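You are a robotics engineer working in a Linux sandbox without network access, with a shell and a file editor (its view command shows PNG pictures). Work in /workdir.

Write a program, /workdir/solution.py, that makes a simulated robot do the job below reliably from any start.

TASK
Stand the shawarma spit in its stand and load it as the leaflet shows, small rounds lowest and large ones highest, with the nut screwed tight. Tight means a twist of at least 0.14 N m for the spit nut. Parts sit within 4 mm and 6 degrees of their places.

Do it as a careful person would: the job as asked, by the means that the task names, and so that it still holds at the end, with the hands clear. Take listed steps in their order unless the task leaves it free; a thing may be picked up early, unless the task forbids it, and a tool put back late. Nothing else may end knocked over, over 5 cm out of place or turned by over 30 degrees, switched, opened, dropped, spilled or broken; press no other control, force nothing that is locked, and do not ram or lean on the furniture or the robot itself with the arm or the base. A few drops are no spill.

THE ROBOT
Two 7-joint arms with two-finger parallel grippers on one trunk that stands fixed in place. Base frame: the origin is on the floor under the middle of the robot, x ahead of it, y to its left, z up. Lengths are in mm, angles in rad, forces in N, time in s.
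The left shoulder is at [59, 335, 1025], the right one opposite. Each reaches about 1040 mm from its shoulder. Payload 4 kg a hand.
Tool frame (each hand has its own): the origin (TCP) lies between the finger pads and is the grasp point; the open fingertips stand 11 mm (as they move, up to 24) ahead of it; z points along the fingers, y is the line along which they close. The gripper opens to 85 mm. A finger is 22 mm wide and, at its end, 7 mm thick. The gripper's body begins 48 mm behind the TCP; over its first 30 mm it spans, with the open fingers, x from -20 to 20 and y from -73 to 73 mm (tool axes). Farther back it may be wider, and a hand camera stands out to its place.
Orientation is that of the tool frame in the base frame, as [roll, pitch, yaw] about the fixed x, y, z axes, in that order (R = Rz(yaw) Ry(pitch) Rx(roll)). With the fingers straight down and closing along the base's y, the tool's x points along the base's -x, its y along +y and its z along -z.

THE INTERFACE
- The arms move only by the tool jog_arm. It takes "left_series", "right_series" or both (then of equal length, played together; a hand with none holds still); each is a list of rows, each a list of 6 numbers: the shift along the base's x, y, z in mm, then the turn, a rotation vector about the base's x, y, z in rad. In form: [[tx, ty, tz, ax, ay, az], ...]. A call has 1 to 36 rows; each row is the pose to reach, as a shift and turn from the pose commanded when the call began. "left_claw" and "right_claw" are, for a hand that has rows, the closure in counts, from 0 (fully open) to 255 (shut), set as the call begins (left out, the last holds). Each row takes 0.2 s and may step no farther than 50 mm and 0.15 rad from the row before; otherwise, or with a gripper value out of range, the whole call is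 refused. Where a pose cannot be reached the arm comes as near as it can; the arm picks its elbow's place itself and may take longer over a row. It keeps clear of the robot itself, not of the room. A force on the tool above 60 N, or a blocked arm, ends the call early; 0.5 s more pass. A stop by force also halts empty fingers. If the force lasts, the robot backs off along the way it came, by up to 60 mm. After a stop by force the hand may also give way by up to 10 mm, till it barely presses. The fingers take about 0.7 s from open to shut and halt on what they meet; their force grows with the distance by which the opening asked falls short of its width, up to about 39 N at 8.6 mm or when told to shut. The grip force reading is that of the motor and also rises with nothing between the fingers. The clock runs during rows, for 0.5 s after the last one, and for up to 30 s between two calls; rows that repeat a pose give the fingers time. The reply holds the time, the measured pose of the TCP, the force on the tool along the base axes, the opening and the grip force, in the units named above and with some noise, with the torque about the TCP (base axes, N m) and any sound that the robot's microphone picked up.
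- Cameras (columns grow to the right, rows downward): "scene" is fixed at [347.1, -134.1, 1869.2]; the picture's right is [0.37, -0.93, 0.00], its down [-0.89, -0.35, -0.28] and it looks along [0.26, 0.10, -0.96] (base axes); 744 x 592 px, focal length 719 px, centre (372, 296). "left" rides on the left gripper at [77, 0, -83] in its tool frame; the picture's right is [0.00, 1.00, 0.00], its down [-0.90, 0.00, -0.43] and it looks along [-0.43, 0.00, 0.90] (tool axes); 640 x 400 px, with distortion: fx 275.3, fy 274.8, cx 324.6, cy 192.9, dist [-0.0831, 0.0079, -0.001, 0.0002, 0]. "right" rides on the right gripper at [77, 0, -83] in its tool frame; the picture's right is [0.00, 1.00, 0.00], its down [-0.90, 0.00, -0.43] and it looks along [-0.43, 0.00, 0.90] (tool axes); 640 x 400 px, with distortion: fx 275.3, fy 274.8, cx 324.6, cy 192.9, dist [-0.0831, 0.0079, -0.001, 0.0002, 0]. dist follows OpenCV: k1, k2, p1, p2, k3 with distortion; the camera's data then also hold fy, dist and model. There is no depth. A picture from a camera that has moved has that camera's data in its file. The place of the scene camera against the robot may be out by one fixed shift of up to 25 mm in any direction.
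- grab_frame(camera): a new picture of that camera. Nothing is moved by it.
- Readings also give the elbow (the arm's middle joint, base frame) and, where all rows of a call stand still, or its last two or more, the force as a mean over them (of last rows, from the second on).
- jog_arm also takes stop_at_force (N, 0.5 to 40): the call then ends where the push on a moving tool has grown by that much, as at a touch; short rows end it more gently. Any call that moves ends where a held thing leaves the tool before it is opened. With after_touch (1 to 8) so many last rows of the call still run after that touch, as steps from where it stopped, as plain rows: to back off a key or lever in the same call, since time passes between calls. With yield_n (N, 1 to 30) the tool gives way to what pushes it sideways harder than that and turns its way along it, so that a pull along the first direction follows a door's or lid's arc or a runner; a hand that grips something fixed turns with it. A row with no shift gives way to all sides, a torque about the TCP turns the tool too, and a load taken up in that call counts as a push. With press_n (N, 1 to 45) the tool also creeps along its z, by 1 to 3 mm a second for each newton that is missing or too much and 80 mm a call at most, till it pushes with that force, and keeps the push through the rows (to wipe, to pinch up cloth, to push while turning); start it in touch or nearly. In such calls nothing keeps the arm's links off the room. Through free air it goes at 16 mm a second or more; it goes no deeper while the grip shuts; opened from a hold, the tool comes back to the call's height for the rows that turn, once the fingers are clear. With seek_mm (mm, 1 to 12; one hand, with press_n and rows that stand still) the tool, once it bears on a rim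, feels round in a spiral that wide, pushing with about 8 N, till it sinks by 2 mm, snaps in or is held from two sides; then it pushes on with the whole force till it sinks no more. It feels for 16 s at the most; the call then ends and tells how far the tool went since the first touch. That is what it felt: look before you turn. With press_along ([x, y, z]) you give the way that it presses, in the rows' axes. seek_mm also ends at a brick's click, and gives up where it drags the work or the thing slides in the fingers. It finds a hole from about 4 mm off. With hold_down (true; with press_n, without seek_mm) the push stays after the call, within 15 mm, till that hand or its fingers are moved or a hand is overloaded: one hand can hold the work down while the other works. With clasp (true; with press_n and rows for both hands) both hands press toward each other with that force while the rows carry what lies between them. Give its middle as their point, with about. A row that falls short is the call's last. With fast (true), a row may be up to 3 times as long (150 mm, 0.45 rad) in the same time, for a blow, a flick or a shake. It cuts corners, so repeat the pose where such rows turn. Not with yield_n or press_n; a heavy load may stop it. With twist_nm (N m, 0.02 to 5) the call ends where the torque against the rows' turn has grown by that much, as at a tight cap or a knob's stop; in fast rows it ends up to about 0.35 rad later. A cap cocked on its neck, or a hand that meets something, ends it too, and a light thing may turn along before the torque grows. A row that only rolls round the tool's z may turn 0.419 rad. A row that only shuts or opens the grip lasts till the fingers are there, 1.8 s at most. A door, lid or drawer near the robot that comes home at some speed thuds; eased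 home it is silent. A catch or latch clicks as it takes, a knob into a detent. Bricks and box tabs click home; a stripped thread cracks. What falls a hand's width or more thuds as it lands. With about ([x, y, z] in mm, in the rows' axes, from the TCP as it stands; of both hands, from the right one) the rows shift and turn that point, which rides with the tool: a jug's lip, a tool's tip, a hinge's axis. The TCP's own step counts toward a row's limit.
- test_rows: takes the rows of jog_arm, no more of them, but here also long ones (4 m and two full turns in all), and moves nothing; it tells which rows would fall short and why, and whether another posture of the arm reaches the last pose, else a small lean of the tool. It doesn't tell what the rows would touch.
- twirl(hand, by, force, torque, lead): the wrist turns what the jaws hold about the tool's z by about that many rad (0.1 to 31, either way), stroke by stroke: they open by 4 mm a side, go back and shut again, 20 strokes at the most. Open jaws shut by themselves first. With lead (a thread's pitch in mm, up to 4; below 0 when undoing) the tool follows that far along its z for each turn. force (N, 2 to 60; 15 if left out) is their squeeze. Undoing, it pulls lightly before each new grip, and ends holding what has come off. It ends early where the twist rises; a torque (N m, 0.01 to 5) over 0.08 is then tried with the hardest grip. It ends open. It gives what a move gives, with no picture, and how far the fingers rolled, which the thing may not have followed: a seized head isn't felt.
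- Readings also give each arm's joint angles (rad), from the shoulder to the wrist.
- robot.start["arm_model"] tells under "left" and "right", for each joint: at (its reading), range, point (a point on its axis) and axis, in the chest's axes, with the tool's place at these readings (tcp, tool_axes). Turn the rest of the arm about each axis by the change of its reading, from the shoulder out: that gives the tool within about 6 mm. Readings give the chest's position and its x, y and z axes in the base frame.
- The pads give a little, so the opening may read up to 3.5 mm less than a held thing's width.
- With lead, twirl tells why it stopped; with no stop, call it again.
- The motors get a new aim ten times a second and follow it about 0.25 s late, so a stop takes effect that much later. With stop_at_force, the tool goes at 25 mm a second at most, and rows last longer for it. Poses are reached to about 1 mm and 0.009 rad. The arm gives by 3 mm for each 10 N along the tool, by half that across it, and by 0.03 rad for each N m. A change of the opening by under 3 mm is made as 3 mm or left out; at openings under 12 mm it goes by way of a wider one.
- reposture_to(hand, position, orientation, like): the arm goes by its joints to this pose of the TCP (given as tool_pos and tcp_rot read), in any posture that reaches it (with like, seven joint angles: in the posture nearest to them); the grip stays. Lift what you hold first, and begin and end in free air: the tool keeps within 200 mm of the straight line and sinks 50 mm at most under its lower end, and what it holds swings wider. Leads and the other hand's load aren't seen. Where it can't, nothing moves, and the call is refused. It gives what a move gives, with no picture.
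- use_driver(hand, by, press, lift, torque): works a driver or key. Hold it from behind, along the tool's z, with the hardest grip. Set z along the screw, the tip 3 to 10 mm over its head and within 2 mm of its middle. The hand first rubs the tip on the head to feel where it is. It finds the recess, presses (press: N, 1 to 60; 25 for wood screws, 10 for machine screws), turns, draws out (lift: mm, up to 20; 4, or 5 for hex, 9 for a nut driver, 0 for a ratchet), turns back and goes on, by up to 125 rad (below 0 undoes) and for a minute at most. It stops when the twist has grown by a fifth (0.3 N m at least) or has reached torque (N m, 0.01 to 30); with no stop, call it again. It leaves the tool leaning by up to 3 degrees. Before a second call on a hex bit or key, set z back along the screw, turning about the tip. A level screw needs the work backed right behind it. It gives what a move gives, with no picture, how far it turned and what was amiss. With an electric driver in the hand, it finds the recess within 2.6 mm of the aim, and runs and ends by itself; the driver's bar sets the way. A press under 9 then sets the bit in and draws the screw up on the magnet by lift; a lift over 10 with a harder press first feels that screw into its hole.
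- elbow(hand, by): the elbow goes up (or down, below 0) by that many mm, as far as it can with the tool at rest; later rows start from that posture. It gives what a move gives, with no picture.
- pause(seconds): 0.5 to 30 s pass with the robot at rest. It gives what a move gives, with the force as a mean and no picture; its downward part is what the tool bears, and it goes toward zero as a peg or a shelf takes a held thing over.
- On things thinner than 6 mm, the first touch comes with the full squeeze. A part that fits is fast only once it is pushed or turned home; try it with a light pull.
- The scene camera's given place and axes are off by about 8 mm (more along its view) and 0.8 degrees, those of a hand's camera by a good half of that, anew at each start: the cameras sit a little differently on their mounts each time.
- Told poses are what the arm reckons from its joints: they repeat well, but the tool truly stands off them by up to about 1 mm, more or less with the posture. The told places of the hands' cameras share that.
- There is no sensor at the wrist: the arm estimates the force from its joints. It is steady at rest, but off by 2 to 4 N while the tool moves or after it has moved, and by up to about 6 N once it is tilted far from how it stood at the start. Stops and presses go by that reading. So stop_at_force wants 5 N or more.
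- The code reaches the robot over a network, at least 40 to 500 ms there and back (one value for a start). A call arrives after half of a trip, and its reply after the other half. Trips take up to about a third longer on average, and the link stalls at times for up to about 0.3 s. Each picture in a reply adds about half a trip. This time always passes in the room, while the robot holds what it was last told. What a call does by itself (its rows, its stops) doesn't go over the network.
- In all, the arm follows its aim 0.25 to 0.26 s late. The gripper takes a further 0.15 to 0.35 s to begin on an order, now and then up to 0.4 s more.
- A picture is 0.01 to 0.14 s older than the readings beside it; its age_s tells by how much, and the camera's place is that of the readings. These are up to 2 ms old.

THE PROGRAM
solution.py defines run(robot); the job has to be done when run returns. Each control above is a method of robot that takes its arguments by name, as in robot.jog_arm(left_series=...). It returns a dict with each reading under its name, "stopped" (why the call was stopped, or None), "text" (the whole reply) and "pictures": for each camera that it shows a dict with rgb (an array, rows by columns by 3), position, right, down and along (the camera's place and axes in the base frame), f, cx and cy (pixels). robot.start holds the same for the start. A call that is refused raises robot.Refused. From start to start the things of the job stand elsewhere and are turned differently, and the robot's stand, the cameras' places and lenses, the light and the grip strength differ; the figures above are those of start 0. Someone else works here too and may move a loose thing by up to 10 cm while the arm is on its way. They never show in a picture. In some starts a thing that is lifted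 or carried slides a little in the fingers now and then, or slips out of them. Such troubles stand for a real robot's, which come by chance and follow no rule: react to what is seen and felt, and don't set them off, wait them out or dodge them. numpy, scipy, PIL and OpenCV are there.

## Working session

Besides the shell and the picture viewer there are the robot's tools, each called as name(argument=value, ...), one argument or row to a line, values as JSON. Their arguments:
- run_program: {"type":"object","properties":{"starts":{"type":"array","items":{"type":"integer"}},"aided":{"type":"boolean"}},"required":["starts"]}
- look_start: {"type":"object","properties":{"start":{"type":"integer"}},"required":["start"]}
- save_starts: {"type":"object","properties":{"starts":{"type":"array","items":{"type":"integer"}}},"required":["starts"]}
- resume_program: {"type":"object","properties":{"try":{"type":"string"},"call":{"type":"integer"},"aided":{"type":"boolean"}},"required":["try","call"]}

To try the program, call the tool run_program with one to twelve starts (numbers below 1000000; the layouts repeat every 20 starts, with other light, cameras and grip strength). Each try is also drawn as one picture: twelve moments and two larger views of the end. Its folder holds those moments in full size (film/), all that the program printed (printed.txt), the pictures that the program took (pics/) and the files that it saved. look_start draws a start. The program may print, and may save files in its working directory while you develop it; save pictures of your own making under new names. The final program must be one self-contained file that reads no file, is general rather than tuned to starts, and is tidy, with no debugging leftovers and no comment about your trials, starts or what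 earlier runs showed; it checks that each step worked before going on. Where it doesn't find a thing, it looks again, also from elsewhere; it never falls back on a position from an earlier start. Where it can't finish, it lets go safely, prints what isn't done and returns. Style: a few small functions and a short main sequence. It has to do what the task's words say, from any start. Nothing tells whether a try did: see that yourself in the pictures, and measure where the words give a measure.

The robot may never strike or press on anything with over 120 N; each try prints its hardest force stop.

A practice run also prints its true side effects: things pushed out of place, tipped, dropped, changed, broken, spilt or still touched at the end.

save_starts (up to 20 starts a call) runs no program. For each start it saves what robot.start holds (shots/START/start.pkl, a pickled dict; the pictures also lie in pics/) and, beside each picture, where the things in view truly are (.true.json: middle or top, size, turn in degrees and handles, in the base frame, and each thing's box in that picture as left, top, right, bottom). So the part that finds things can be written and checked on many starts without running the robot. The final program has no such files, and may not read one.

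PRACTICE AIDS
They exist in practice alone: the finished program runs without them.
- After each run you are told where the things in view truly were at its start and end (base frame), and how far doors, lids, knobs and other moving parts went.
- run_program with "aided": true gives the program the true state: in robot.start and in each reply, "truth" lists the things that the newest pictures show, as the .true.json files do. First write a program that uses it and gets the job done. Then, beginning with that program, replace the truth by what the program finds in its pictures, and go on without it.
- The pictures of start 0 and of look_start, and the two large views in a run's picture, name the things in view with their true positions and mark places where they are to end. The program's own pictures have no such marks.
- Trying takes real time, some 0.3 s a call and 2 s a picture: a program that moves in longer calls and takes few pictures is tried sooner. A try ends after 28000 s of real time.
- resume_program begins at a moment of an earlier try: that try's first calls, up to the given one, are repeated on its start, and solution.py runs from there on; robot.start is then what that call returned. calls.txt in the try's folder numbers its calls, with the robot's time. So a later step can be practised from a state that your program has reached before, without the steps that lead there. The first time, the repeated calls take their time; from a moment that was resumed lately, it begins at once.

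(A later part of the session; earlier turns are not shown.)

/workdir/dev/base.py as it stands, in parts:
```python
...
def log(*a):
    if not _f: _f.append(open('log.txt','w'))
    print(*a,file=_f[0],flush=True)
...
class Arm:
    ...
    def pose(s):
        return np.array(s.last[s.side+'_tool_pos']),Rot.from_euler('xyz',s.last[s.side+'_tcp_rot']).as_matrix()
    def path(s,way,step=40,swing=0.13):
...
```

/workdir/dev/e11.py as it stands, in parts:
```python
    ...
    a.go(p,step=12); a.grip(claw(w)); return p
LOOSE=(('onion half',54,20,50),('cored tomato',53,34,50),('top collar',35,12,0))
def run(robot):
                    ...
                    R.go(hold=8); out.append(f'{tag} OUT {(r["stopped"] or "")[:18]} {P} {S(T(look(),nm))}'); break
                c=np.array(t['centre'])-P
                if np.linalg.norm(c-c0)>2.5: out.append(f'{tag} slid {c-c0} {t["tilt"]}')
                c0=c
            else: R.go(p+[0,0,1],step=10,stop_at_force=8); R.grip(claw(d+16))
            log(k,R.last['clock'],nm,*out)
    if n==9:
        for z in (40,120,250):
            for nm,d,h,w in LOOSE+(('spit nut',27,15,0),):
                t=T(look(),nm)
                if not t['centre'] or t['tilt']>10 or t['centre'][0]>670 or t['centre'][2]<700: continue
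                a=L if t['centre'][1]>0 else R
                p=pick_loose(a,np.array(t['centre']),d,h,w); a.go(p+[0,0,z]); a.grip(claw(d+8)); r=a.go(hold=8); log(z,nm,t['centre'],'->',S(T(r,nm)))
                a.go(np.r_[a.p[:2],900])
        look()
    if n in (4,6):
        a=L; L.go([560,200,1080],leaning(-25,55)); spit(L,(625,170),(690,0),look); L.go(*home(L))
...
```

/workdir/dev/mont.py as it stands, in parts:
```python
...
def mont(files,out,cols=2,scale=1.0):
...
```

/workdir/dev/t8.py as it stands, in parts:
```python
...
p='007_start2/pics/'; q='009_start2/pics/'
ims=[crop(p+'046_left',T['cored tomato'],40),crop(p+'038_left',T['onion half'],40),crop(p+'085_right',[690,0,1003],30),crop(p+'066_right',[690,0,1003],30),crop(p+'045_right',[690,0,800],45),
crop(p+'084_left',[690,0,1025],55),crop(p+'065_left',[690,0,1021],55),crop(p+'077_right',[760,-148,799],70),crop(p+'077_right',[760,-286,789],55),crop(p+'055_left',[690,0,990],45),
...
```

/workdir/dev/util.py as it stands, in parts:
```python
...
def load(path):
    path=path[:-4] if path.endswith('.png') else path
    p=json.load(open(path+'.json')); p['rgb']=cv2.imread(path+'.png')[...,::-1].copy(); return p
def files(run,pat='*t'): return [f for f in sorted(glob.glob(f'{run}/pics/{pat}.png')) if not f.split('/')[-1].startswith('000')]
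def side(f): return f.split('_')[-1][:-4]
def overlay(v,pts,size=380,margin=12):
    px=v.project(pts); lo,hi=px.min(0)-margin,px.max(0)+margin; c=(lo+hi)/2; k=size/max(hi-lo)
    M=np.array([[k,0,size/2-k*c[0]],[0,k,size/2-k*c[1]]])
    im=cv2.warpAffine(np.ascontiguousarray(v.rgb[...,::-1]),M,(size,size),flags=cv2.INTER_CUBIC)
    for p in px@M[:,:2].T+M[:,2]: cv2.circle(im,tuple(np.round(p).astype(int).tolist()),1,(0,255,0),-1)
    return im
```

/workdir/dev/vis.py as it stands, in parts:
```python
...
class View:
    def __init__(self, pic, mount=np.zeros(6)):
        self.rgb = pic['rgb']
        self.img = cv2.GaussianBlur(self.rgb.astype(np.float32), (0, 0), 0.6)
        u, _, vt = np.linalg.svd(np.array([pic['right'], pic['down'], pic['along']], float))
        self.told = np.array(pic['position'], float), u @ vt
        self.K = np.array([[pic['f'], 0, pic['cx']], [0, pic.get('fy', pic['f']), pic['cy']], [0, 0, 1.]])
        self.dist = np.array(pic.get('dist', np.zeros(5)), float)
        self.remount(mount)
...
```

View /workdir/v/a.png

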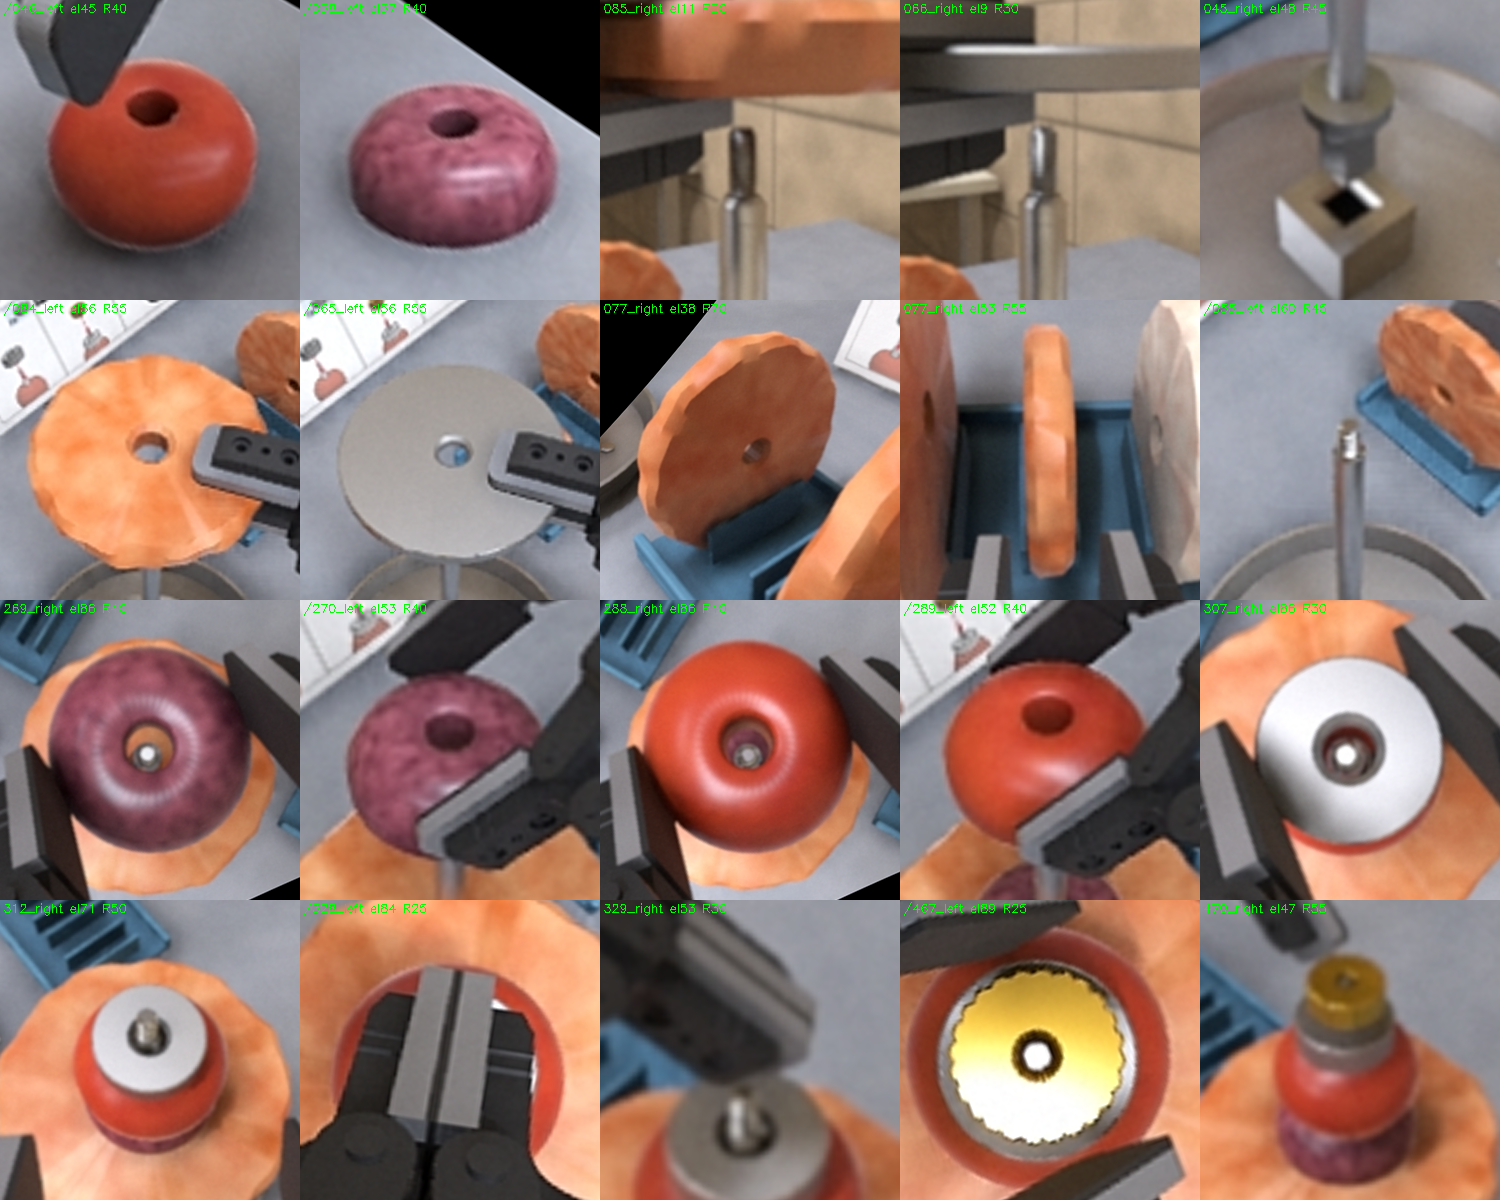

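```bash
cd /workdir; mkdir -p src; cat > src/p1.py <<'E'
"""Stand the shawarma spit in its stand and load it as the leaflet shows.

Lengths are in mm and directions in degrees. The pose of a thing is two rows: its middle and its axis.
Things are found by matching their outlines to the pictures of the two hand cameras.
"""
import itertools

import cv2
import numpy as np
from scipy.optimize import least_squares
from scipy.spatial.transform import Rotation

UP = np.array([0.0, 0.0, 1.0])


class Unfinished(Exception):
    """A step that the robot could not do."""


# ---------------------------------------------------------------- geometry

def dot(a, b):
    return np.einsum('...i,...i', a, b)


def unit(v):
    return v / (np.sqrt(dot(v, v))[..., None] + 1e-12)


def heading(azimuth):
    a = np.radians(azimuth)
    return np.stack([np.cos(a), np.sin(a), 0 * a], -1)


def turn(vector):
    return Rotation.from_rotvec(vector).as_matrix()


def posed(middle, axis=UP):
    return np.stack(np.broadcast_arrays(middle, axis), -2).astype(float)


def spokes(axis, count):
    """Unit vectors all round an axis."""
    first = unit(np.cross(axis, [0.8, 0.1, 0.6]))
    angle = np.linspace(0, 2 * np.pi, count, endpoint=False)[:, None]
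    return np.cos(angle) * first + np.sin(angle) * np.cross(axis, first)


def grid(low, high, step):
    lines = [np.arange(a, b + step / 2, step) for a, b in zip(low, high)]
    return np.stack(np.meshgrid(*lines, indexing='ij'), -1).reshape(-1, 3)


# ---------------------------------------------------------------- shapes
# edges(poses, eye) gives points on the edges that show from the eye, and the edges' directions there.

class Part:
    """A turned body with a hole along its axis; the profile lists (radius, height) of its rings."""

    def __init__(self, name, profile, hole, tint, squeeze=0):
        self.name, self.profile, self.hole, self.tint, self.squeeze = name, np.array(profile, float), hole, tint, squeeze
        self.radius, self.height = self.profile[:, 0].max(), np.ptp(self.profile[:, 1])

    def edges(self, poses, eye, count=24):
        middle, axis = poses[..., :1, :], poses[..., 1:, :]
        out = spokes(axis, count)
        sight = unit(eye - middle - self.radius * out)
        face, flank = dot(axis, sight), dot(out, sight)
        normal = np.stack([abs(face), -np.sign(face) * flank], -1)
        ring = self.profile[(normal @ self.profile.T).argmax(-1)]
        return (middle + ring[..., :1] * out + ring[..., 1:] * axis,
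                np.cross(normal[..., :1] * out + normal[..., 1:] * axis, sight))

    def details(self, pose, eye):
        """The outline and the mouth of the hole."""
        points, along = self.edges(pose, eye, 48)
        out = spokes(pose[1], 24)
        mouth = pose[0] + np.sign((eye - pose[0]) @ pose[1]) * pose[1] * self.height / 2 + self.hole * out
        return np.r_[points, mouth], np.r_[along, np.cross(pose[1], out)]


class Rod:
    """The sides of a stepped rod; each stretch is (radius, from, to) along its axis."""
    tint = None

    def __init__(self, *stretches):
        self.rings = np.array([(side * radius, height) for radius, low, high in stretches
                               for height in np.linspace(low, high, 8) for side in (-1, 1)])

    def edges(self, poses, eye):
        middle, axis = poses[..., :1, :], poses[..., 1:, :]
        points = middle + self.rings[:, :1] * unit(np.cross(axis, eye - middle)) + self.rings[:, 1:] * axis
        return points, np.broadcast_to(axis, points.shape)

    details = edges


class Square:
    """A level square; its axis runs along a side."""
    tint = None

    def __init__(self, side):
        self.side = side

    def edges(self, poses, eye):
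        middle, axis = poses[..., :1, :], poses[..., 1:, :]
        along = np.concatenate([axis, np.cross(UP, axis), -axis, np.cross(axis, UP)], -2).repeat(8, -2)
        offset = np.tile(np.linspace(-0.38, 0.38, 8), 4)[:, None]
        return middle + self.side * (np.cross(along, UP) / 2 + offset * along), along

    details = edges


def slab(radius, height, bevel):
    return [(radius - bevel * k, side * (height / 2 - bevel * (1 - k))) for side in (-1, 1) for k in (0, 1)]


CHICKEN, CREAM, STEEL, TEAL = (0.48, -0.46), (0.13, -0.14), (0.04, -0.05), (-0.45, 0.2)  # log red and blue over green
PLATE = Part('foot plate', slab(41, 6, 0.5), 6.5, STEEL)
SMALL = Part('small round', slab(42.5, 14, 2.5), 6.5, CHICKEN, 10)
FAT = Part('fat round', slab(47.5, 14, 2.5), 6.5, CREAM, 11)
MEDIUM = Part('medium round', slab(52.5, 14, 2.5), 6.5, CHICKEN, 10)
LARGE = Part('large round', slab(62.5, 14, 2.5), 6.5, CHICKEN, 9)
ONION = Part('onion half', [(26.5, -10), (27, -3), (25.5, 1), (22, 5), (17, 8), (10, 10)], 7, (0.55, 0.08), 50)
TOMATO = Part('tomato', [(12, -17), (19, -13.5), (24, -8), (26.5, -2.5), (26.5, 2.5), (24, 8), (19, 13.5), (12, 17)],
              7, (0.92, -0.33), 50)
COLLAR = Part('top collar', slab(17.5, 12, 0.5), 6.7, STEEL)
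NUT = Part('spit nut', slab(13.3, 15, 1), 4.2, (0.22, -0.85))
ROUNDS = [PLATE, SMALL, SMALL, FAT, MEDIUM, MEDIUM, MEDIUM, FAT, LARGE, LARGE, LARGE]  # in the leaflet's order
TOPS = [ONION, TOMATO, COLLAR, NUT]

TRAY = Part('tray', [(86, -10), (88, 10)], 84, STEEL)
SOCKET, HOLDER = Square(32), Square(54)
SHAFT = Rod((5, 20, 110), (5, 120, 210))  # heights on the spit count from the top of its flange
TIP = Rod((5, 170, 210), (2.8, 216, 226))


# ---------------------------------------------------------------- pictures

class View:
    """A picture with the place and the lens of its camera."""

    def __init__(self, picture, mount=np.zeros(6), grey=np.zeros(2)):
        u, _, vt = np.linalg.svd(np.array([picture['right'], picture['down'], picture['along']], float))
        self.told = np.array(picture['position'], float), u @ vt
        self.lens = np.array([[picture['f'], 0, picture['cx']], [0, picture['fy'], picture['cy']], [0, 0, 1]], float)
        self.dist = np.array(picture['dist'], float)
        self.remount(mount)
        self.rgb, self.grey = picture['rgb'], grey
        self.smooth = cv2.GaussianBlur(self.rgb.astype(np.float32), (0, 0), 0.7)
        dy, dx = np.gradient(self.smooth, axis=(0, 1))
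        flow = cv2.GaussianBlur(np.dstack([dot(dx, dx) - dot(dy, dy), 2 * dot(dx, dy), dot(dx, dx) + dot(dy, dy)]), (0, 0), 1.2)
        self.contours = flow[..., :2] / (flow[..., 2:] + 60)  # cosine and sine of twice the gradient's angle

    def remount(self, mount):
        """Correct the told place of the camera by a shift and a turn in its own axes."""
        eye, axes = self.told
        self.eye, self.axes = eye + mount[:3] @ axes, turn(mount[3:]).T @ axes

    def project(self, points):
        local = (points - self.eye) @ self.axes.T
        x, y = (np.clip(local[..., k] / np.maximum(local[..., 2], 1), -2, 2) for k in (0, 1))
        k1, k2, p1, p2, k3 = self.dist
        r = x * x + y * y
        gain = 1 + r * (k1 + r * (k2 + r * k3)) + 2 * (p1 * y + p2 * x)
        return np.stack([x * gain + p2 * r, y * gain + p1 * r], -1) * self.lens.diagonal()[:2] + self.lens[:2, 2]

    def trace(self, points, along):
        """Where edges lie in the picture, and the way across them."""
        pixels = self.project(points)
        return pixels, unit(self.project(points + 0.5 * along) - pixels)[..., ::-1] * [1, -1]

    def holds(self, pixels):
        return ((pixels > 2) & (pixels < np.array(self.rgb.shape[1::-1]) - 3)).all(-1)

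    def tints(self, points):
        """The colour at points, regardless of brightness, and whether they glare."""
        colour = sample(self.smooth, self.project(points))
        return np.log((colour[..., ::2] + 8) / (colour[..., 1:2] + 8)) - self.grey, colour[..., 1] > 240

    def likeness(self, tint, points):
        seen, glare = self.tints(points)
        miss = seen - np.clip(seen @ tint / np.dot(tint, tint), 0.7, 1.4)[..., None] * np.array(tint)
        return np.maximum(np.exp(-dot(miss, miss) / (0.1 + 0.12 * np.hypot(*tint)) ** 2), 0.8 * glare)


def sample(image, pixels):
    return cv2.remap(image, pixels.astype(np.float32), None, cv2.INTER_LINEAR, borderMode=cv2.BORDER_REPLICATE)


def evidence(shape, poses, view):
    """Per pose, how much of the shape's outline shows in the shape's colour, and how much lies in the picture."""
    points, along = shape.edges(poses, view.eye)
    pixels, across = view.trace(points, along)
    x, y = across[..., 0], across[..., 1]
    match = dot(sample(view.contours, pixels), np.stack([x * x - y * y, 2 * x * y], -1))
    if shape.tint:
        match *= view.likeness(shape.tint, 0.75 * points + 0.25 * poses[:, :1])
    inside = view.holds(pixels)
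    return np.stack([(match * inside).mean(-1), inside.mean(-1)], -1)


def ranked(shape, poses, views, keep):
    """The poses that match best, with their scores; poor ones are dropped picture by picture."""
    sums = np.zeros((len(poses), 2))
    for count, view in enumerate(views, 1):
        sums += np.concatenate([evidence(shape, some, view) for some in np.array_split(poses, len(poses) // 2000 + 1)])
        best = np.argsort(-(sums[:, 0] + 0.3) / (sums[:, 1] + 1))[:max(keep, len(poses) // (2 if count > 1 else 1))]
        poses, sums = poses[best], sums[best]
    scores = sums[:, 0] / np.maximum(sums[:, 1], 0.4 * len(views))
    best = np.argsort(-scores)[:keep]
    return poses[best], scores[best]


def search(shape, guesses, views, spread):
    """The best pose near any of the guesses, and its score; spread tells how freely each of its numbers may stray."""
    random = np.random.default_rng(0)
    poses, scores = ranked(shape, guesses, views, 40)
    for scale in (1, 0.6, 0.3):
        strays = poses + scale * np.reshape(spread, (2, 3)) * random.normal(size=(15,) + poses.shape)
        strays[..., 1, :] = unit(strays[..., 1, :])
        poses, scores = ranked(shape, np.concatenate([poses, *strays]), views, 40)
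    return poses[0], scores[0]


def nearest_edges(view, pixels, across, reach):
    """The colour steps next to the given pixels, and how much each is to be trusted."""
    steps = np.arange(-reach - 1, reach + 1.01, 0.25)
    line = sample(view.smooth, pixels[:, None] + steps[:, None] * across[:, None])
    slope, steps = np.linalg.norm(line[:, 4:] - line[:, :-4], axis=-1), steps[2:-2]
    peak = np.pad((slope[:, 1:-1] >= slope[:, 2:]) & (slope[:, 1:-1] >= slope[:, :-2]), ((0, 0), (1, 1)))
    best = (peak * np.sqrt(slope) * np.exp(-(steps / reach) ** 2)).argmax(1)
    trust = (peak * slope ** 2 / (slope ** 2 + 64))[np.arange(len(best)), best] * view.holds(pixels)
    return pixels + steps[best, None] * across, trust


def fit(shape, guess, views, spread):
    """Settle a pose on the edges that lie next to its own."""
    def moved(change):
        middle, axis = guess + np.reshape(change * spread, (2, 3))
        return posed(middle, unit(axis))

    def misses(change, found):
        gaps = [trust * dot(view.project(shape.details(moved(change), view.eye)[0]) - pixels, across)
                for view, across, pixels, trust in found]
        return np.concatenate(gaps + [0.3 * change])

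    change = np.zeros(6)
    for reach in (4, 3, 2):
        traces = [(view, *view.trace(*shape.details(moved(change), view.eye))) for view in views]
        found = [(view, across, *nearest_edges(view, pixels, across, reach)) for view, pixels, across in traces]
        change = least_squares(misses, change, loss='cauchy', f_scale=reach / 4, max_nfev=10, args=(found,)).x
    return moved(change)


def ray_gaps(a, b, rays_a, rays_b):
    """For pairs of rays from two views: by how many pixels they miss each other, and where they meet."""
    rays_a, rays_b, base = rays_a @ a.axes, rays_b @ b.axes, b.eye - a.eye
    normal = np.cross(rays_a, rays_b)
    far_a, far_b = (dot(np.cross(base, rays), normal) / (dot(normal, normal) + 1e-12) for rays in (rays_b, rays_a))
    return a.lens[0, 0] * (unit(normal) @ base) / np.hypot(far_a, far_b), a.eye + far_a[:, None] * rays_a, np.minimum(far_a, far_b)


def shared_marks(views):
    """For each two views, the rays to the marks that both show."""
    sift, marks = cv2.SIFT_create(1500, contrastThreshold=0.015, enable_precise_upscale=True), []
    for view in views:
        spots, looks = sift.detectAndCompute(cv2.cvtColor(view.rgb, cv2.COLOR_RGB2GRAY), None)
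        flat = cv2.undistortPointsIter(np.array([[spot.pt] for spot in spots]), view.lens, view.dist, None, None, (3, 30, 1e-9))
        marks.append((view, unit(np.c_[flat[:, 0], np.ones(len(flat))]), looks))
    for (a, rays_a, looks_a), (b, rays_b, looks_b) in itertools.combinations(marks, 2):
        pairs = [(p.queryIdx, p.trainIdx) for p, q in cv2.BFMatcher().knnMatch(looks_a, looks_b, 2) if p.distance < 0.7 * q.distance]
        i, j = np.array(pairs, int).reshape(-1, 2).T
        gap, _, far = ray_gaps(a, b, rays_a[i], rays_b[j])
        good = (abs(gap) < 12) & (far > 140) & (far < 900)
        yield a, b, rays_a[i[good]], rays_b[j[good]]


def calibrate(left, right):
    """Find how the two cameras sit on their mounts; also gives the places of the marks that they saw."""
    shared = list(shared_marks(left + right))

    def gaps(mounts):
        for views, mount in ((left, mounts[:6]), (right, mounts[6:])):
            for view in views:
                view.remount(mount)
        return np.concatenate([ray_gaps(*pair)[0] for pair in shared])

    mounts = np.zeros(12)
    for scale in (2, 0.3):
        mounts = least_squares(gaps, mounts, loss='cauchy', f_scale=scale, x_scale=np.tile([1, 1, 1, .003, .003, .003], 2)).x
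    agree = abs(gaps(mounts)) < 0.5
    return mounts.reshape(2, 6), np.concatenate([ray_gaps(*pair)[1] for pair in shared])[agree]
E
cat > dev/t9.py <<'E'
import sys,pickle,time; sys.path[:0]=['dev','src']
from p1 import *; from util import *
out={}
for s in range(4):
    fs=files(f'runs/007_start{s}')[:14]; V=[View(load(f)) for f in fs]
    t=time.time(); M,P=calibrate(V[0::2],V[1::2]); print(time.time()-t,M,len(P))
    near=P[(P[:,0]>380)&(P[:,0]<860)&(abs(P[:,1])<520)]
    h,e=np.histogram(near[:,2],np.arange(700,900,6)); print(len(near),h)
    for k in (0,1):
        g=grid((400,-500,740),(860,500,740),20)[:,None]
        grey=np.median(np.concatenate([v.tints(g)[0][v.holds(v.project(g))] for v in V[k::2]]),0)
        for v in V[k::2]: v.grey=grey
        out[s,('left','right')[k]]=M[k],grey
    print('teal',[np.median(v.tints(grid((712,130,746),(716,330,746),4)[:,None])[0],0) for v in V[0:6:2]],[np.median(v.tints(grid((730,262,746),(790,264,746),2)[:,None])[0],0) for v in V[0:1]])
pickle.dump(out,open('dev/cal.pkl','wb'))
E
python3 dev/t9.py
```

```text
2.424192190170288 [[-0.2   1.13 -1.44 -0.    0.   -0.  ]
 [ 6.14 -2.23 -2.94 -0.   -0.01  0.  ]] 1909
436 [ 0  1  1  3  3  7 11 26 52 59 38 13 18 12  5 11 11 12  9 10 18 23 20 19 14  5 10 14  1  3  1  1  0]
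teal [array([[-0.31,  0.14]]), array([[-0.33,  0.14]]), array([[-0.33,  0.14]])] [array([[-0.31,  0.15]])]
2.50895094871521 [[-6.58 -2.08  2.98 -0.   -0.01  0.  ]
 [-4.78 -4.57 -2.39 -0.02  0.    0.  ]] 2091
425 [ 0  1  1  4  6  5 17 27 56 60 34 16 16  4  5  7  9  7 17 14 11 16 20 23 16 14  4 10  1  0  1  0  0]
teal [array([[-0.31,  0.14]]), array([[-0.32,  0.14]]), array([[-0.33,  0.14]])] [array([[-0.29,  0.14]])]
2.1705687046051025 [[ 3.4  -1.25 -3.82 -0.   -0.    0.  ]
 [-2.28  0.5  12.91  0.01  0.01  0.  ]] 1166
402 [ 0  0  2  1  4  8 11 27 26 48 13 25 13  9  5  7 14 15 19 21 23 17 19 24 16 12 10  7  2  0  1  0  0]
teal [array([[-0.31,  0.13]]), array([[-0.32,  0.13]]), array([[-0.33,  0.13]])] [array([[-0.29,  0.15]])]
2.4158811569213867 [[ 0.6   1.08 -9.14 -0.    0.01  0.  ]
 [ 1.17  5.43  3.87  0.   -0.    0.01]] 1173
410 [ 0  2  0  1  7  8 18 33 23 43 33 17 26  6  7  6  9 13 16 10 10 15 17 21 22  8  9 11  4  0  0  1  0]
teal [array([[-0.3 ,  0.14]]), array([[-0.33,  0.14]]), array([[-0.34,  0.14]])] [array([[-0.3 ,  0.14]])]
```

```bash
cd /workdir; sed -i 's/(-0.45, 0.2)  # log/(-0.32, 0.14)  # log/' src/p1.py; cat > src/p2.py <<'E'


# ---------------------------------------------------------------- finding the things

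WORKTOP = np.array([[380.0, -540.0], [860.0, 540.0]])  # the corners of what the hands look over
LEVEL = (2, 2, 0, 0, 0, 0)
FREE = (2, 2, 2, 0.04, 0.04, 0.04)


def worktop(height, step):
    return grid((*WORKTOP[0], height), (*WORKTOP[1], height), step)


def find_square(shape, middle, views):
    """The pose of a level square that lies about here, and its score."""
    guesses = posed(middle + grid((-3, -3, 0), (3, 3, 0), 1.5)[:, None], heading(np.arange(-45, 45, 3))).reshape(-1, 2, 3)
    pose, score = search(shape, guesses, views, (1, 1, 0, 0.02, 0.02, 0))
    return fit(shape, pose, views, (1, 1, 0, 0.02, 0.02, 0)), score


def find_stand(views, marks):
    """The height of the table and the pose of the top of the stand's socket."""
    low = np.percentile(marks[((marks[:, :2] > WORKTOP[0]) & (marks[:, :2] < WORKTOP[1])).all(1), 2], 8)
    tray, score = search(TRAY, posed(worktop(low + 10, 6)), views, (3, 3, 5, 0, 0, 0))
    middle = fit(TRAY, tray, views, (2, 2, 2, 0, 0, 0))[0]
    socket, score2 = find_square(SOCKET, middle + 24 * UP, views)
    return middle[2] - 10, socket, score, score2


def find_spit(views, table):
    flange, score = search(SHAFT, posed(worktop(table + 40, 4)), views, (2, 2, 0, 0.01, 0.01, 0))
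    flange = fit(SHAFT, flange, views, (2, 2, 0, 0.01, 0.01, 0))
    return flange, score


def rack_places(views, table):
    """Poses on the floors of the racks, with their axes along the racks."""
    floor = worktop(table + 6, 4)
    rows = floor.reshape(-1, len(np.unique(floor[:, 1])), 3)
    teal = np.mean([view.likeness(TEAL, rows) * view.holds(view.project(rows)) for view in views], 0) > 0.1
    count, labels = cv2.connectedComponents(cv2.dilate(teal.astype(np.uint8), np.ones((7, 7))))
    for spots in (rows[teal & (labels == label)] for label in range(1, count)):
        if len(spots) > 200:
            a, b, c, _ = np.c_[cv2.boxPoints(cv2.minAreaRect(spots[:, :2].astype(np.float32))), np.full(4, table + 6)]
            short, long = sorted((a - b, c - b), key=np.linalg.norm)
            along, across = np.meshgrid(np.linspace(0, 1, 130), np.linspace(0.3, 0.7, 9))
            yield posed(b + along.reshape(-1, 1) * long + across.reshape(-1, 1) * short, unit(long))


def find_rounds(views, table):
    """The rounds and the plate that stand in the racks, as (part, pose)."""
    places, matches, found = np.concatenate(list(rack_places(views, table))), [], []
    for part in set(ROUNDS):
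        poses, scores = ranked(part, places + [part.radius * UP, 0 * UP], views, 400)
        matches += [(score, part, pose) for pose, score in zip(poses, scores)]
    for score, part, pose in sorted(matches, key=lambda match: -match[0]):
        taken = any(np.linalg.norm(pose[0, :2] - other[0, :2]) < 35 for _, other, _ in found)
        if not taken and score > 0.1:
            found.append((part, fit(part, pose, views, FREE), score))
    return found


def find_top(part, views, table):
    pose, score = search(part, posed(worktop(table + part.height / 2, 4)), views, LEVEL)
    return fit(part, pose, views, FREE), score
E
cat > dev/t10.py <<'E'
import sys,pickle,time; sys.path[:0]=['dev','src']
exec(open('src/p1.py').read()+open('src/p2.py').read()); from util import *
for s in map(int,sys.argv[1:]):
    fs=files(f'runs/007_start{s}')[:14]; V=[View(load(f),grey=pickle.load(open('dev/cal.pkl','rb'))[s,side(f)][1]) for f in fs]
    T=json.load(open(f'shots/{s}/pics/000_scene.true.json'))['things']
    t=time.time(); M,P=calibrate(V[0::2],V[1::2])
    table,socket,*sc=find_stand(V,P); print('stand',round(time.time()-t,1),table,socket.ravel(),sc)
    t=time.time(); fl,sc=find_spit(V,table); h,sc2=find_square(HOLDER,fl[0]-36*UP,V); print('spit',round(time.time()-t,1),fl.ravel(),sc,h.ravel(),sc2)
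    t=time.time()
    for p,pose,sc in find_rounds(V,table): print('  ',p.name,pose.ravel(),round(sc,2))
    print(round(time.time()-t,1))
    for p in TOPS:
        t=time.time(); pose,sc=find_top(p,V,table); print('  ',p.name,round(time.time()-t,1),pose.ravel(),round(sc,2),[x['centre'] for x in T if p.name in x['name']])
E
python3 dev/t10.py 0 2
```

```text
stand 3.4 737.2547401791591 [689.08   1.54 771.25   1.    -0.     0.  ] [np.float64(0.6077217935104005), np.float64(0.5269196912026832)]
spit 0.8 [623.93 172.28 777.25  -0.    -0.     1.  ] 0.5662626139309118 [623.21 171.69 741.25   1.    -0.01   0.  ] 0.6526975251086804
   fat round [ 756.88 -331.15  795.83   -0.      1.      0.  ] 0.58
   large round [ 757.43 -239.26  809.98    0.      1.      0.  ] 0.54
   small round [ 757.33 -285.51  789.9     0.      1.     -0.  ] 0.5
   small round [757.94 287.97 791.46   0.     1.     0.  ] 0.5
   medium round [758.3  241.69 800.3    0.     1.    -0.  ] 0.49
   large round [759.07 333.76 810.75   0.     1.     0.  ] 0.48
   large round [758.38 149.3  807.84   0.     1.    -0.  ] 0.46
   medium round [ 757.44 -377.02  799.83   -0.      1.      0.  ] 0.46
   medium round [ 757.78 -146.7   800.17   -0.01    1.      0.02] 0.43
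   fat round [757.86 196.04 795.81   0.     1.     0.  ] 0.34
   foot plate [ 759.98 -192.58  784.22    0.      1.     -0.  ] 0.25
   fat round [ 781.8  -353.16  792.61   -0.      1.     -0.07] 0.14
   small round [ 783.64 -402.77  786.18   -0.01    1.      0.02] 0.11
6.5
   onion half 1.3 [572.28 -97.82 749.3   -0.01   0.04   1.  ] 0.74 [[574.0, -99.0, 750.0]]
   tomato 1.1 [ 616.   -236.01  756.46   -0.02    0.01    1.  ] 0.74 [[618.0, -237.0, 757.0]]
   top collar 1.2 [ 498.19 -259.93  744.26    0.03   -0.04    1.  ] 0.6 [[501.0, -261.0, 746.0]]
   spit nut 1.2 [648.19 282.79 747.89   0.02  -0.01   1.  ] 0.45 [[649.0, 280.0, 747.0]]
stand 3.4 738.2916377479 [690.73   2.84 772.29   1.    -0.     0.  ] [np.float64(0.6826656187654152), np.float64(0.5712644004757862)]
spit 0.8 [625.06 171.28 778.29  -0.    -0.01   1.  ] 0.632670245382106 [624.59 170.48 742.29   1.    -0.     0.  ] 0.6317248012570437
   large round [ 759.23 -238.29  811.38    0.      1.     -0.  ] 0.56
   fat round [ 758.63 -330.06  796.54   -0.      1.      0.01] 0.52
   small round [762.98 287.3  786.74  -0.     1.     0.  ] 0.5
   small round [ 758.87 -284.41  790.71    0.      1.      0.  ] 0.5
   medium round [763.91 239.91 793.86  -0.01   1.    -0.  ] 0.48
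   large round [760.88 333.14 809.33  -0.     1.     0.  ] 0.45
   medium round [ 759.24 -145.93  801.49    0.      1.      0.02] 0.45
   large round [760.14 148.5  808.61  -0.     1.     0.  ] 0.44
   medium round [ 758.62 -376.11  800.58    0.      1.      0.  ] 0.44
   foot plate [755.83 188.95 785.58   0.01   1.     0.01] 0.33
   small round [ 794.09 -284.73  788.67   -0.03    1.     -0.01] 0.3
   foot plate [ 758.89 -192.57  787.33    0.      1.     -0.01] 0.25
   small round [798.58 341.93 786.88   0.04   1.     0.03] 0.25
   small round [797.94 287.46 786.66   0.     1.     0.  ] 0.23
   fat round [ 796.46 -336.22  788.63    0.01    1.      0.02] 0.22
   foot plate [790.   187.27 786.55  -0.11   0.99  -0.06] 0.18
   small round [ 785.51 -171.37  781.02   -0.06    1.     -0.01] 0.16
   small round [ 782.14 -402.73  787.37   -0.05    1.      0.01] 0.11
9.0
   onion half 1.3 [ 518.88 -134.23  751.29    0.01    0.02    1.  ] 0.78 [[519.0, -137.0, 750.0]]
   tomato 1.1 [ 616.89 -238.24  758.12   -0.      0.      1.  ] 0.74 [[617.0, -241.0, 757.0]]
   top collar 1.3 [ 516.84 -334.29  746.13    0.01    0.03    1.  ] 0.67 [[518.0, -336.0, 746.0]]
   spit nut 1.3 [553.89 189.63 748.99   0.03   0.03   1.  ] 0.43 [[554.0, 189.0, 747.0]]
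```

```bash
cd /workdir; python3 dev/t10.py 1 3 | grep -E "stand|spit|onion|tomato|collar|fat|plate"; cat > dev/t11.py <<'E'
import sys,pickle,time; sys.path[:0]=['dev','src']
exec(open('src/p1.py').read()+open('src/p2.py').read()); from util import *
C=pickle.load(open('dev/cal.pkl','rb')); s=2
fs=files(f'runs/007_start{s}')[:14]; V=[View(load(f),*C[s,side(f)]) for f in fs]
ims=[]
for shape,pose,ks in ((TRAY,posed([690,0,750.]),(0,1,9,13,12)),(FAT,posed([760,194,794.],[0,1,0]),(0,2,8,10,12)),(SOCKET,posed([690,0,774.],[1,0,0]),(0,1,9,13,12))):
    for k in ks: ims.append(overlay(V[k],shape.details(pose,V[k].eye)[0],300))
mont(ims,'v/a.png',5)
for part,z in ((FAT,794),(PLATE,787)):
    print(np.array([evidence(part,posed([760,194,z],[0,1,0])[None],v)[0] for v in V]).T)
E
python3 dev/t11.py
```

```text
stand 3.8 735.0211714103518 [691.66  -0.66 769.02   1.    -0.01   0.  ] [np.float64(0.6401412523831412), np.float64(0.5300749436972112)]
spit 0.9 [625.97 169.86 775.02   0.     0.     1.  ] 0.6103990870097803 [625.49 168.47 739.02   1.    -0.01   0.  ] 0.6591505612789363
   fat round [ 758.91 -334.23  796.08   -0.01    1.     -0.01] 0.5
   fat round [759.44 193.29 792.76   0.     1.     0.  ] 0.3
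   foot plate [ 764.07 -196.12  780.86   -0.      1.     -0.02] 0.23
   fat round [ 786.59 -358.5   789.09    0.02    1.     -0.06] 0.13
   onion half 1.3 [ 647.45 -209.9   748.03   -0.05    0.06    1.  ] 0.78 [[647.0, -208.0, 750.0]]
   tomato 1.3 [ 534.59 -127.45  755.59    0.01   -0.01    1.  ] 0.65 [[535.0, -126.0, 757.0]]
   top collar 1.4 [ 564.93 -215.26  743.29    0.07   -0.13    0.99] 0.58 [[565.0, -214.0, 746.0]]
   spit nut 1.3 [548.82 190.68 745.71   0.04   0.06   1.  ] 0.43 [[548.0, 192.0, 747.0]]
stand 3.6 738.3567341687811 [688.58   0.78 772.36   1.     0.01   0.  ] [np.float64(0.6312621609460097), np.float64(0.5199115538981192)]
spit 0.8 [622.96 168.75 778.36  -0.     0.     1.  ] 0.5896206359145172 [622.41 168.33 742.36   1.    -0.     0.  ] 0.6148118183368317
   fat round [ 756.58 -332.82  797.97   -0.      1.     -0.  ] 0.54
   fat round [756.3  192.79 795.1    0.     1.     0.  ] 0.33
   foot plate [ 754.14 -195.77  785.36    0.01    1.     -0.02] 0.25
   fat round [ 782.51 -355.42  794.64    0.02    1.     -0.02] 0.13
   onion half 1.3 [564.18 -83.03 751.78  -0.01   0.03   1.  ] 0.74 [[567.0, -82.0, 750.0]]
   tomato 1.3 [ 548.74 -216.73  759.26   -0.     -0.01    1.  ] 0.65 [[551.0, -217.0, 757.0]]
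   top collar 1.4 [ 566.42 -340.25  747.55   -0.05    0.12    0.99] 0.61 [[569.0, -339.0, 746.0]]
   spit nut 1.3 [576.62 284.73 750.38  -0.07  -0.05   1.  ] 0.48 [[579.0, 285.0, 747.0]]
[[ 0.52  0.04  0.42  0.05  0.49  0.    0.3   0.    0.49 -0.    0.41  0.    0.83  0.06]
 [ 1.    1.    1.    1.    1.    0.    0.79  0.    1.    1.    1.    0.08  1.    1.  ]]
[[ 0.47  0.    0.38  0.    0.43  0.    0.09  0.    0.2  -0.02  0.08  0.    0.58  0.  ]
 [ 1.    1.    1.    1.    1.    0.    1.    0.    1.    1.    1.    0.04  1.    1.  ]]
```

View /workdir/v/a.png

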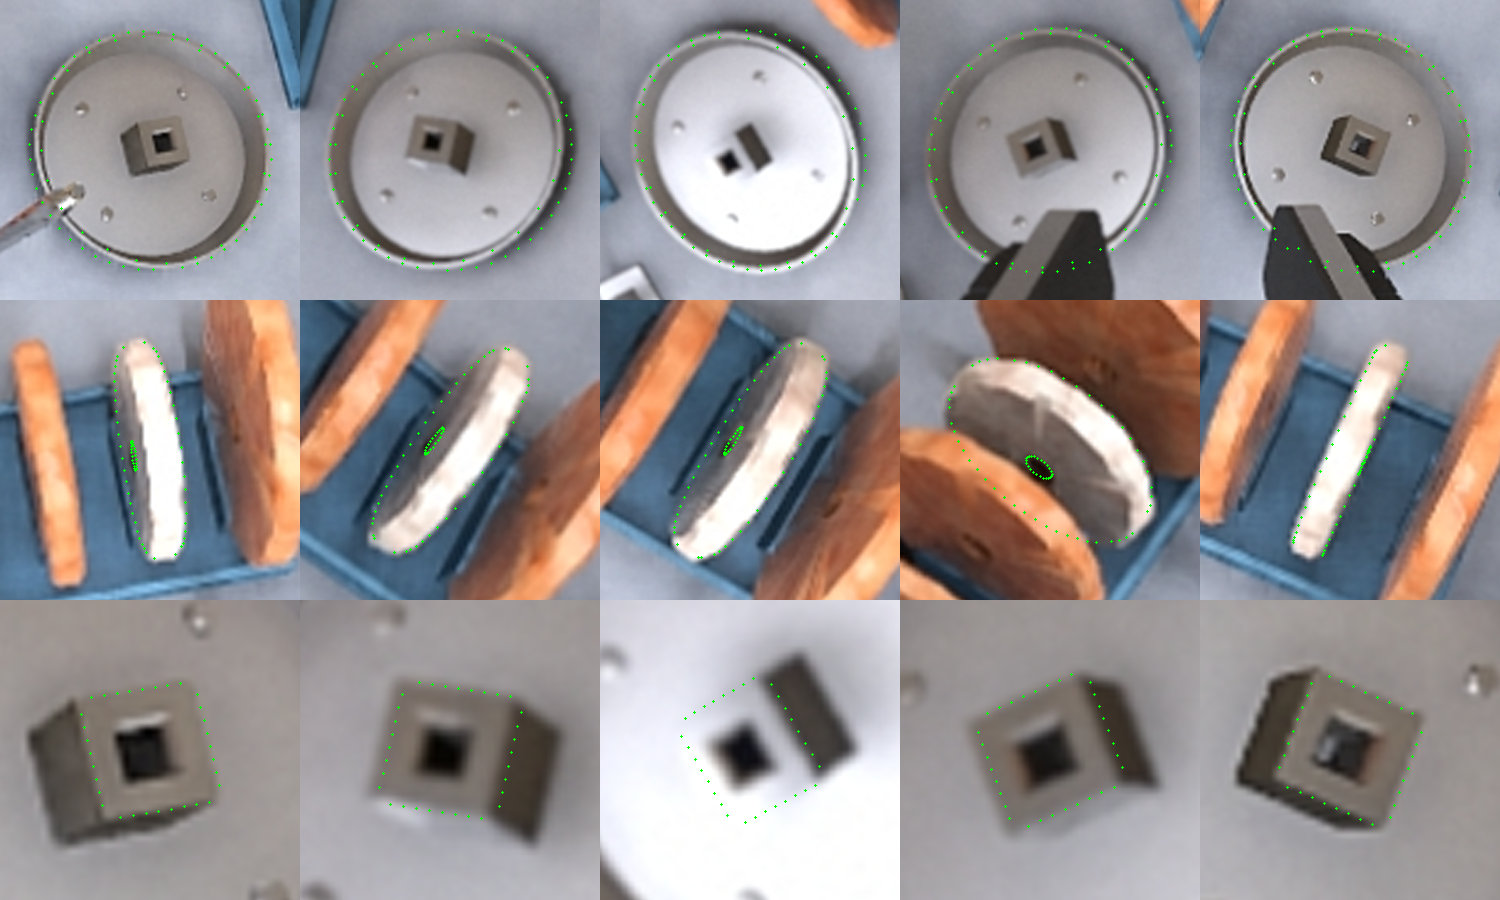

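```bash
cd /workdir; cat > dev/t12.py <<'E'
import sys,pickle,time; sys.path[:0]=['dev','src']
exec(open('src/p1.py').read()+open('src/p2.py').read()); from util import *
C=pickle.load(open('dev/cal.pkl','rb'))
class Circle:
    def __init__(s,r): s.r=r
    def details(s,pose,eye):
        o=spokes(pose[1],48); return pose[0]+s.r*o,np.cross(pose[1],o)
for s in range(4):
    fs=files(f'runs/007_start{s}')[:14]; V=[View(load(f),*C[s,side(f)]) for f in fs]
    T={t['name']:np.array(t['centre']) for t in json.load(open(f'shots/{s}/pics/000_scene.true.json'))['things']}
    things=[(SOCKET,posed([690,0,774.],[1,0,0])),(HOLDER,posed([625,170,744.],[1,0,0])),(SHAFT,posed([625,170,780.])),(Square(12.4),posed([690,0,772.],[1,0,0]))]+[(p,posed([c for n,c in T.items() if p.name in n][0])) for p in TOPS]
    shared=list(shared_marks(V))
    def setm(x):
        for k,v in enumerate(V): v.remount(x[6*(k%2):6*(k%2)+6])
    x0=np.r_[C[s,'left'][0],C[s,'right'][0]]; x=x0.copy()
    def res(x,found,w):
        setm(x)
        return np.concatenate([tr*dot(v.project(P)-px,ac) for v,P,ac,px,tr in found]+[w*ray_gaps(*p)[0] for p in shared])
    for w in (0.02,1):
      for reach in (4,3,2,2):
        setm(x); found=[]
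        for v in V:
            P,A=map(np.concatenate,zip(*[sh.details(po,v.eye) for sh,po in things])); px,ac=v.trace(P,A); found.append((v,P,ac,*nearest_edges(v,px,ac,reach)))
        x=least_squares(res,x,loss='cauchy',f_scale=reach/5,args=(found,w),x_scale=np.tile([1,1,1,.003,.003,.003],2)).x
      setm(x); g=np.concatenate([ray_gaps(*p)[0] for p in shared])
      print(s,'w',w,x*np.tile([1,1,1,1e3,1e3,1e3],2),'sift med',np.median(abs(g)).round(3))
      off=[]
      for v,P,ac,px,tr in found:
        off.append(least_squares(lambda d:tr*dot(v.project(P)+d-px,ac),np.zeros(2),loss='cauchy',f_scale=.5).x)
      print('   per-view px',np.array(off).T.round(1).tolist())
    setm(x0); g=np.concatenate([ray_gaps(*p)[0] for p in shared]); print(s,'sift  ',x0*np.tile([1,1,1,1e3,1e3,1e3],2),'sift med',np.median(abs(g)).round(3))
E
python3 dev/t12.py; grep survey runs/007_start0/log.txt | cut -c1-200 | head -14;  cat runs/007_start0/pics/007_left.json
```

```text
0 w 0.02 [ 0.68 -0.43 -0.25 -4.33  4.12 -8.54  4.78 -5.5  -0.96 -5.85 -1.94  1.02] sift med 0.382
   per-view px [[-0.1, -0.0, -0.1, -0.1, -0.1, -0.1, 0.2, -0.2, 0.0, -0.0, 0.3, -0.5, -0.1, 0.5], [-0.0, 0.2, -0.2, 0.1, 0.6, -0.1, 0.6, -0.5, -0.2, 0.1, 0.4, -0.6, -0.5, 0.1]]
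0 w 1 [ 0.68 -0.27  0.16 -4.17  3.74 -7.85  5.56 -3.62 -1.17 -1.66 -3.87  1.55] sift med 0.311
   per-view px [[-0.4, -0.2, -0.2, -0.1, -0.3, -0.4, 0.0, -0.6, -0.1, -0.2, 0.2, -0.7, -0.3, 0.5], [0.1, 0.1, -0.2, 0.1, 0.9, -0.1, 0.9, -0.6, -0.2, 0.2, 0.7, -0.9, -0.5, 0.1]]
0 sift   [-0.2   1.13 -1.44 -2.47  1.38 -2.06  6.14 -2.23 -2.94 -2.57 -5.82  2.11] sift med 0.185
1 w 0.02 [ -7.04   0.     2.22   0.16  -7.9    3.43  -2.82  -3.76  -2.45 -15.2   -4.29   6.37] sift med 0.379
   per-view px [[0.2, 0.2, -0.1, -0.2, -0.1, 0.2, 0.2, -0.1, -0.0, 0.1, -0.0, -0.2, -0.2, -0.2], [-0.0, -0.1, -0.0, -0.5, -0.1, 0.4, -0.3, 0.8, 0.1, -0.1, 0.0, 0.4, 0.2, -0.5]]
1 w 1 [ -6.87  -0.26   1.8   -0.24  -8.1    3.19  -4.48  -4.52  -2.7  -17.06  -0.45   6.87] sift med 0.267
   per-view px [[0.3, 0.4, -0.0, 0.1, 0.1, 0.5, 0.3, 0.2, 0.1, 0.2, 0.0, 0.1, -0.1, -0.1], [-0.1, -0.1, -0.0, -0.4, -0.3, 0.4, -0.5, 0.9, 0.1, 0.1, -0.1, 0.6, 0.2, -0.4]]
1 sift   [ -6.58  -2.08   2.98  -2.58  -8.4    2.4   -4.78  -4.57  -2.39 -16.78   2.89   3.77] sift med 0.196
2 w 0.02 [ 2.74 -1.81 -4.13 -2.88 -0.43  2.6  -3.09  0.94 14.42  8.08 17.89 -4.95] sift med 0.336
   per-view px [[0.1, -0.1, -0.2, -0.0, -0.0, 0.0, 0.3, -0.1, -0.2, -0.1, 0.1, 0.1, 0.1, 0.3], [-0.2, 0.1, -0.1, 0.3, 0.2, -0.5, 0.2, -0.5, -0.1, 0.2, 0.3, -0.6, -0.4, 0.7]]
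2 w 1 [ 2.76 -1.83 -4.06 -3.05 -0.47  2.6  -2.    1.13 14.49  8.34 15.67 -4.67] sift med 0.3
   per-view px [[0.1, -0.2, -0.2, -0.1, -0.1, 0.1, 0.3, -0.1, -0.2, -0.2, 0.0, -0.0, 0.1, 0.3], [-0.1, 0.1, -0.1, 0.3, 0.2, -0.5, 0.3, -0.6, -0.1, 0.3, 0.3, -0.7, -0.4, 0.8]]
2 sift   [ 3.4  -1.25 -3.82 -1.7  -2.53  3.29 -2.28  0.5  12.91  5.52 12.54  0.23] sift med 0.204
3 w 0.02 [-1.1  -0.76 -4.93 -0.6   7.68  1.91  1.63  2.76  7.47  2.96 -4.83  8.9 ] sift med 0.319
   per-view px [[0.1, 0.1, -0.1, 0.1, 0.3, 0.2, 0.7, -0.3, -0.2, 0.0, 0.1, -0.7, -0.4, 0.7], [-0.0, 0.2, 0.2, -0.0, -0.2, 0.1, -0.4, 0.1, 0.1, 0.1, -0.1, -0.3, 0.2, -0.4]]
3 w 1 [-0.85 -0.84 -5.19 -0.78  7.17  1.84  1.89  3.75  7.39  5.1  -5.31  8.94] sift med 0.29
   per-view px [[0.1, 0.1, -0.1, 0.1, 0.3, 0.0, 0.8, -0.3, -0.2, 0.1, 0.1, -0.7, -0.3, 0.7], [-0.0, 0.2, 0.2, -0.1, -0.1, 0.2, -0.4, 0.2, 0.1, 0.1, -0.1, -0.4, 0.3, -0.4]]
3 sift   [ 0.6   1.08 -9.14 -1.13  5.37  1.07  1.17  5.43  3.87  4.36 -4.08  8.58] sift med 0.243
survey l 24.9 [ 560.   269.8 1109.9] e [ 0.  -0.2 -0.1] F [1.0, -0.4, -0.8] M [-0.08, 0.16, 0.07] w 85.2 0.1 [-0.21  0.11 -0.34  1.67  0.01  0.84  0.05] [ 103  345 1443]
survey r 24.9 [ 560.2 -269.6 1110.1] e [0.2 0.4 0.1] F [-3.0, -0.1, -1.0] M [0.02, -0.5, -0.25] w 85.2 0.0 [ 0.12  0.1   0.03  1.68 -0.06  0.84  0.11] [ 102 -330 1443]
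survey l 28.3 [ 499.9  220.  1110.3] e [-0.1  0.   0.3] F [1.6, 1.1, -0.2] M [-0.07, 0.45, -0.08] w 85.2 0.0 [-0.23 -0.1  -0.35  1.97 -0.3   0.6  -0.55] [  16  326 1442]
survey r 28.3 [ 499.7 -220.6 1110.6] e [-0.3 -0.6  0.6] F [-3.3, -0.6, 0.6] M [0.19, -0.25, -0.36] w 85.2 0.0 [ 0.13 -0.1  -0.02  1.99 -0.24  0.58 -0.61] [  17 -340 1443]
survey l 32.9 [ 499.8  340.  1110. ] e [-0.2  0.   0. ] F [0.7, -1.6, 0.9] M [0.3, 0.24, 0.16] w 85.2 0.0 [-0.11 -0.14 -0.05  2.01 -0.09  0.57  1.07] [   1  328 1441]
survey r 32.9 [ 500.3 -339.9 1110. ] e [0.3 0.1 0. ] F [-1.6, 0.8, 0.9] M [-0.08, 0.16, -0.42] w 85.2 0.0 [ 0.23 -0.15  0.23  2.02  0.05  0.57  0.94] [   2 -349 1441]
survey l 36.1 [ 659.9  360.3 1089.2] e [-0.1  0.3 -0.8] F [1.3, -1.3, -0.5] M [0.24, 0.29, 0.06] w 85.2 0.1 [-0.08  0.45  0.04  1.19 -0.12  1.16  1.27] [ 243  349 1403]
survey r 36.1 [ 660.6 -360.1 1089.7] e [ 0.6 -0.1 -0.3] F [-2.3, 0.8, 0.3] M [-0.22, -0.21, -0.24] w 85.2 0.1 [ 0.09  0.46  0.33  1.19 -0.29  1.19  1.38] [ 249 -317 1401]
survey l 40.9 [ 680.   209.9 1089.7] e [ 0.  -0.1 -0.3] F [1.7, -0.7, 0.8] M [0.2, 0.55, -0.14] w 85.2 0.0 [ 0.36  0.47  0.35  1.21 -0.31  1.07 -0.59] [ 244  268 1398]
survey r 40.9 [ 679.5 -210.2 1089.8] e [-0.5 -0.2 -0.2] F [-3.2, -3.2, 1.6] M [0.4, -0.4, -0.14] w 85.2 0.0 [ 0.53  0.51  0.66  1.22 -0.5   1.12 -0.47] [ 243 -232 1391]
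survey l 45.4 [ 639.5  420.1 1089.5] e [-0.5  0.1 -0.5] F [1.1, -1.2, 1.4] M [0.22, 0.45, -0.09] w 85.2 0.0 [-0.72  0.59 -0.4   1.19 -0.48  1.27  1.46] [ 231  485 1376]
survey r 45.4 [ 639.8 -419.9 1089.9] e [-0.2  0.1 -0.1] F [-4.0, -0.8, 1.4] M [0.07, -0.16, -0.6] w 85.2 0.1 [-0.52  0.55 -0.04  1.21 -0.69  1.34  1.59] [ 246 -443 1384]
survey l 50.5 [ 560.5  179.7 1110.3] e [ 0.5 -0.3  0.3] F [1.7, -0.1, -0.4] M [0.19, 0.4, 0.02] w 85.2 0.1 [ 0.79  0.24  0.27  1.56  0.5   1.04 -1.16] [ 136  260 1432]
survey r 50.5 [ 559.8 -179.9 1110.4] e [-0.2  0.1  0.4] F [-3.2, 0.0, 0.4] M [-0.06, -0.35, -0.1] w 85.2 0.1 [ 1.08  0.26  0.66  1.57  0.37  1.   -1.06] [ 118 -233 1430]cat: runs/007_start0/pics/007_left.json: No such file or directory
```

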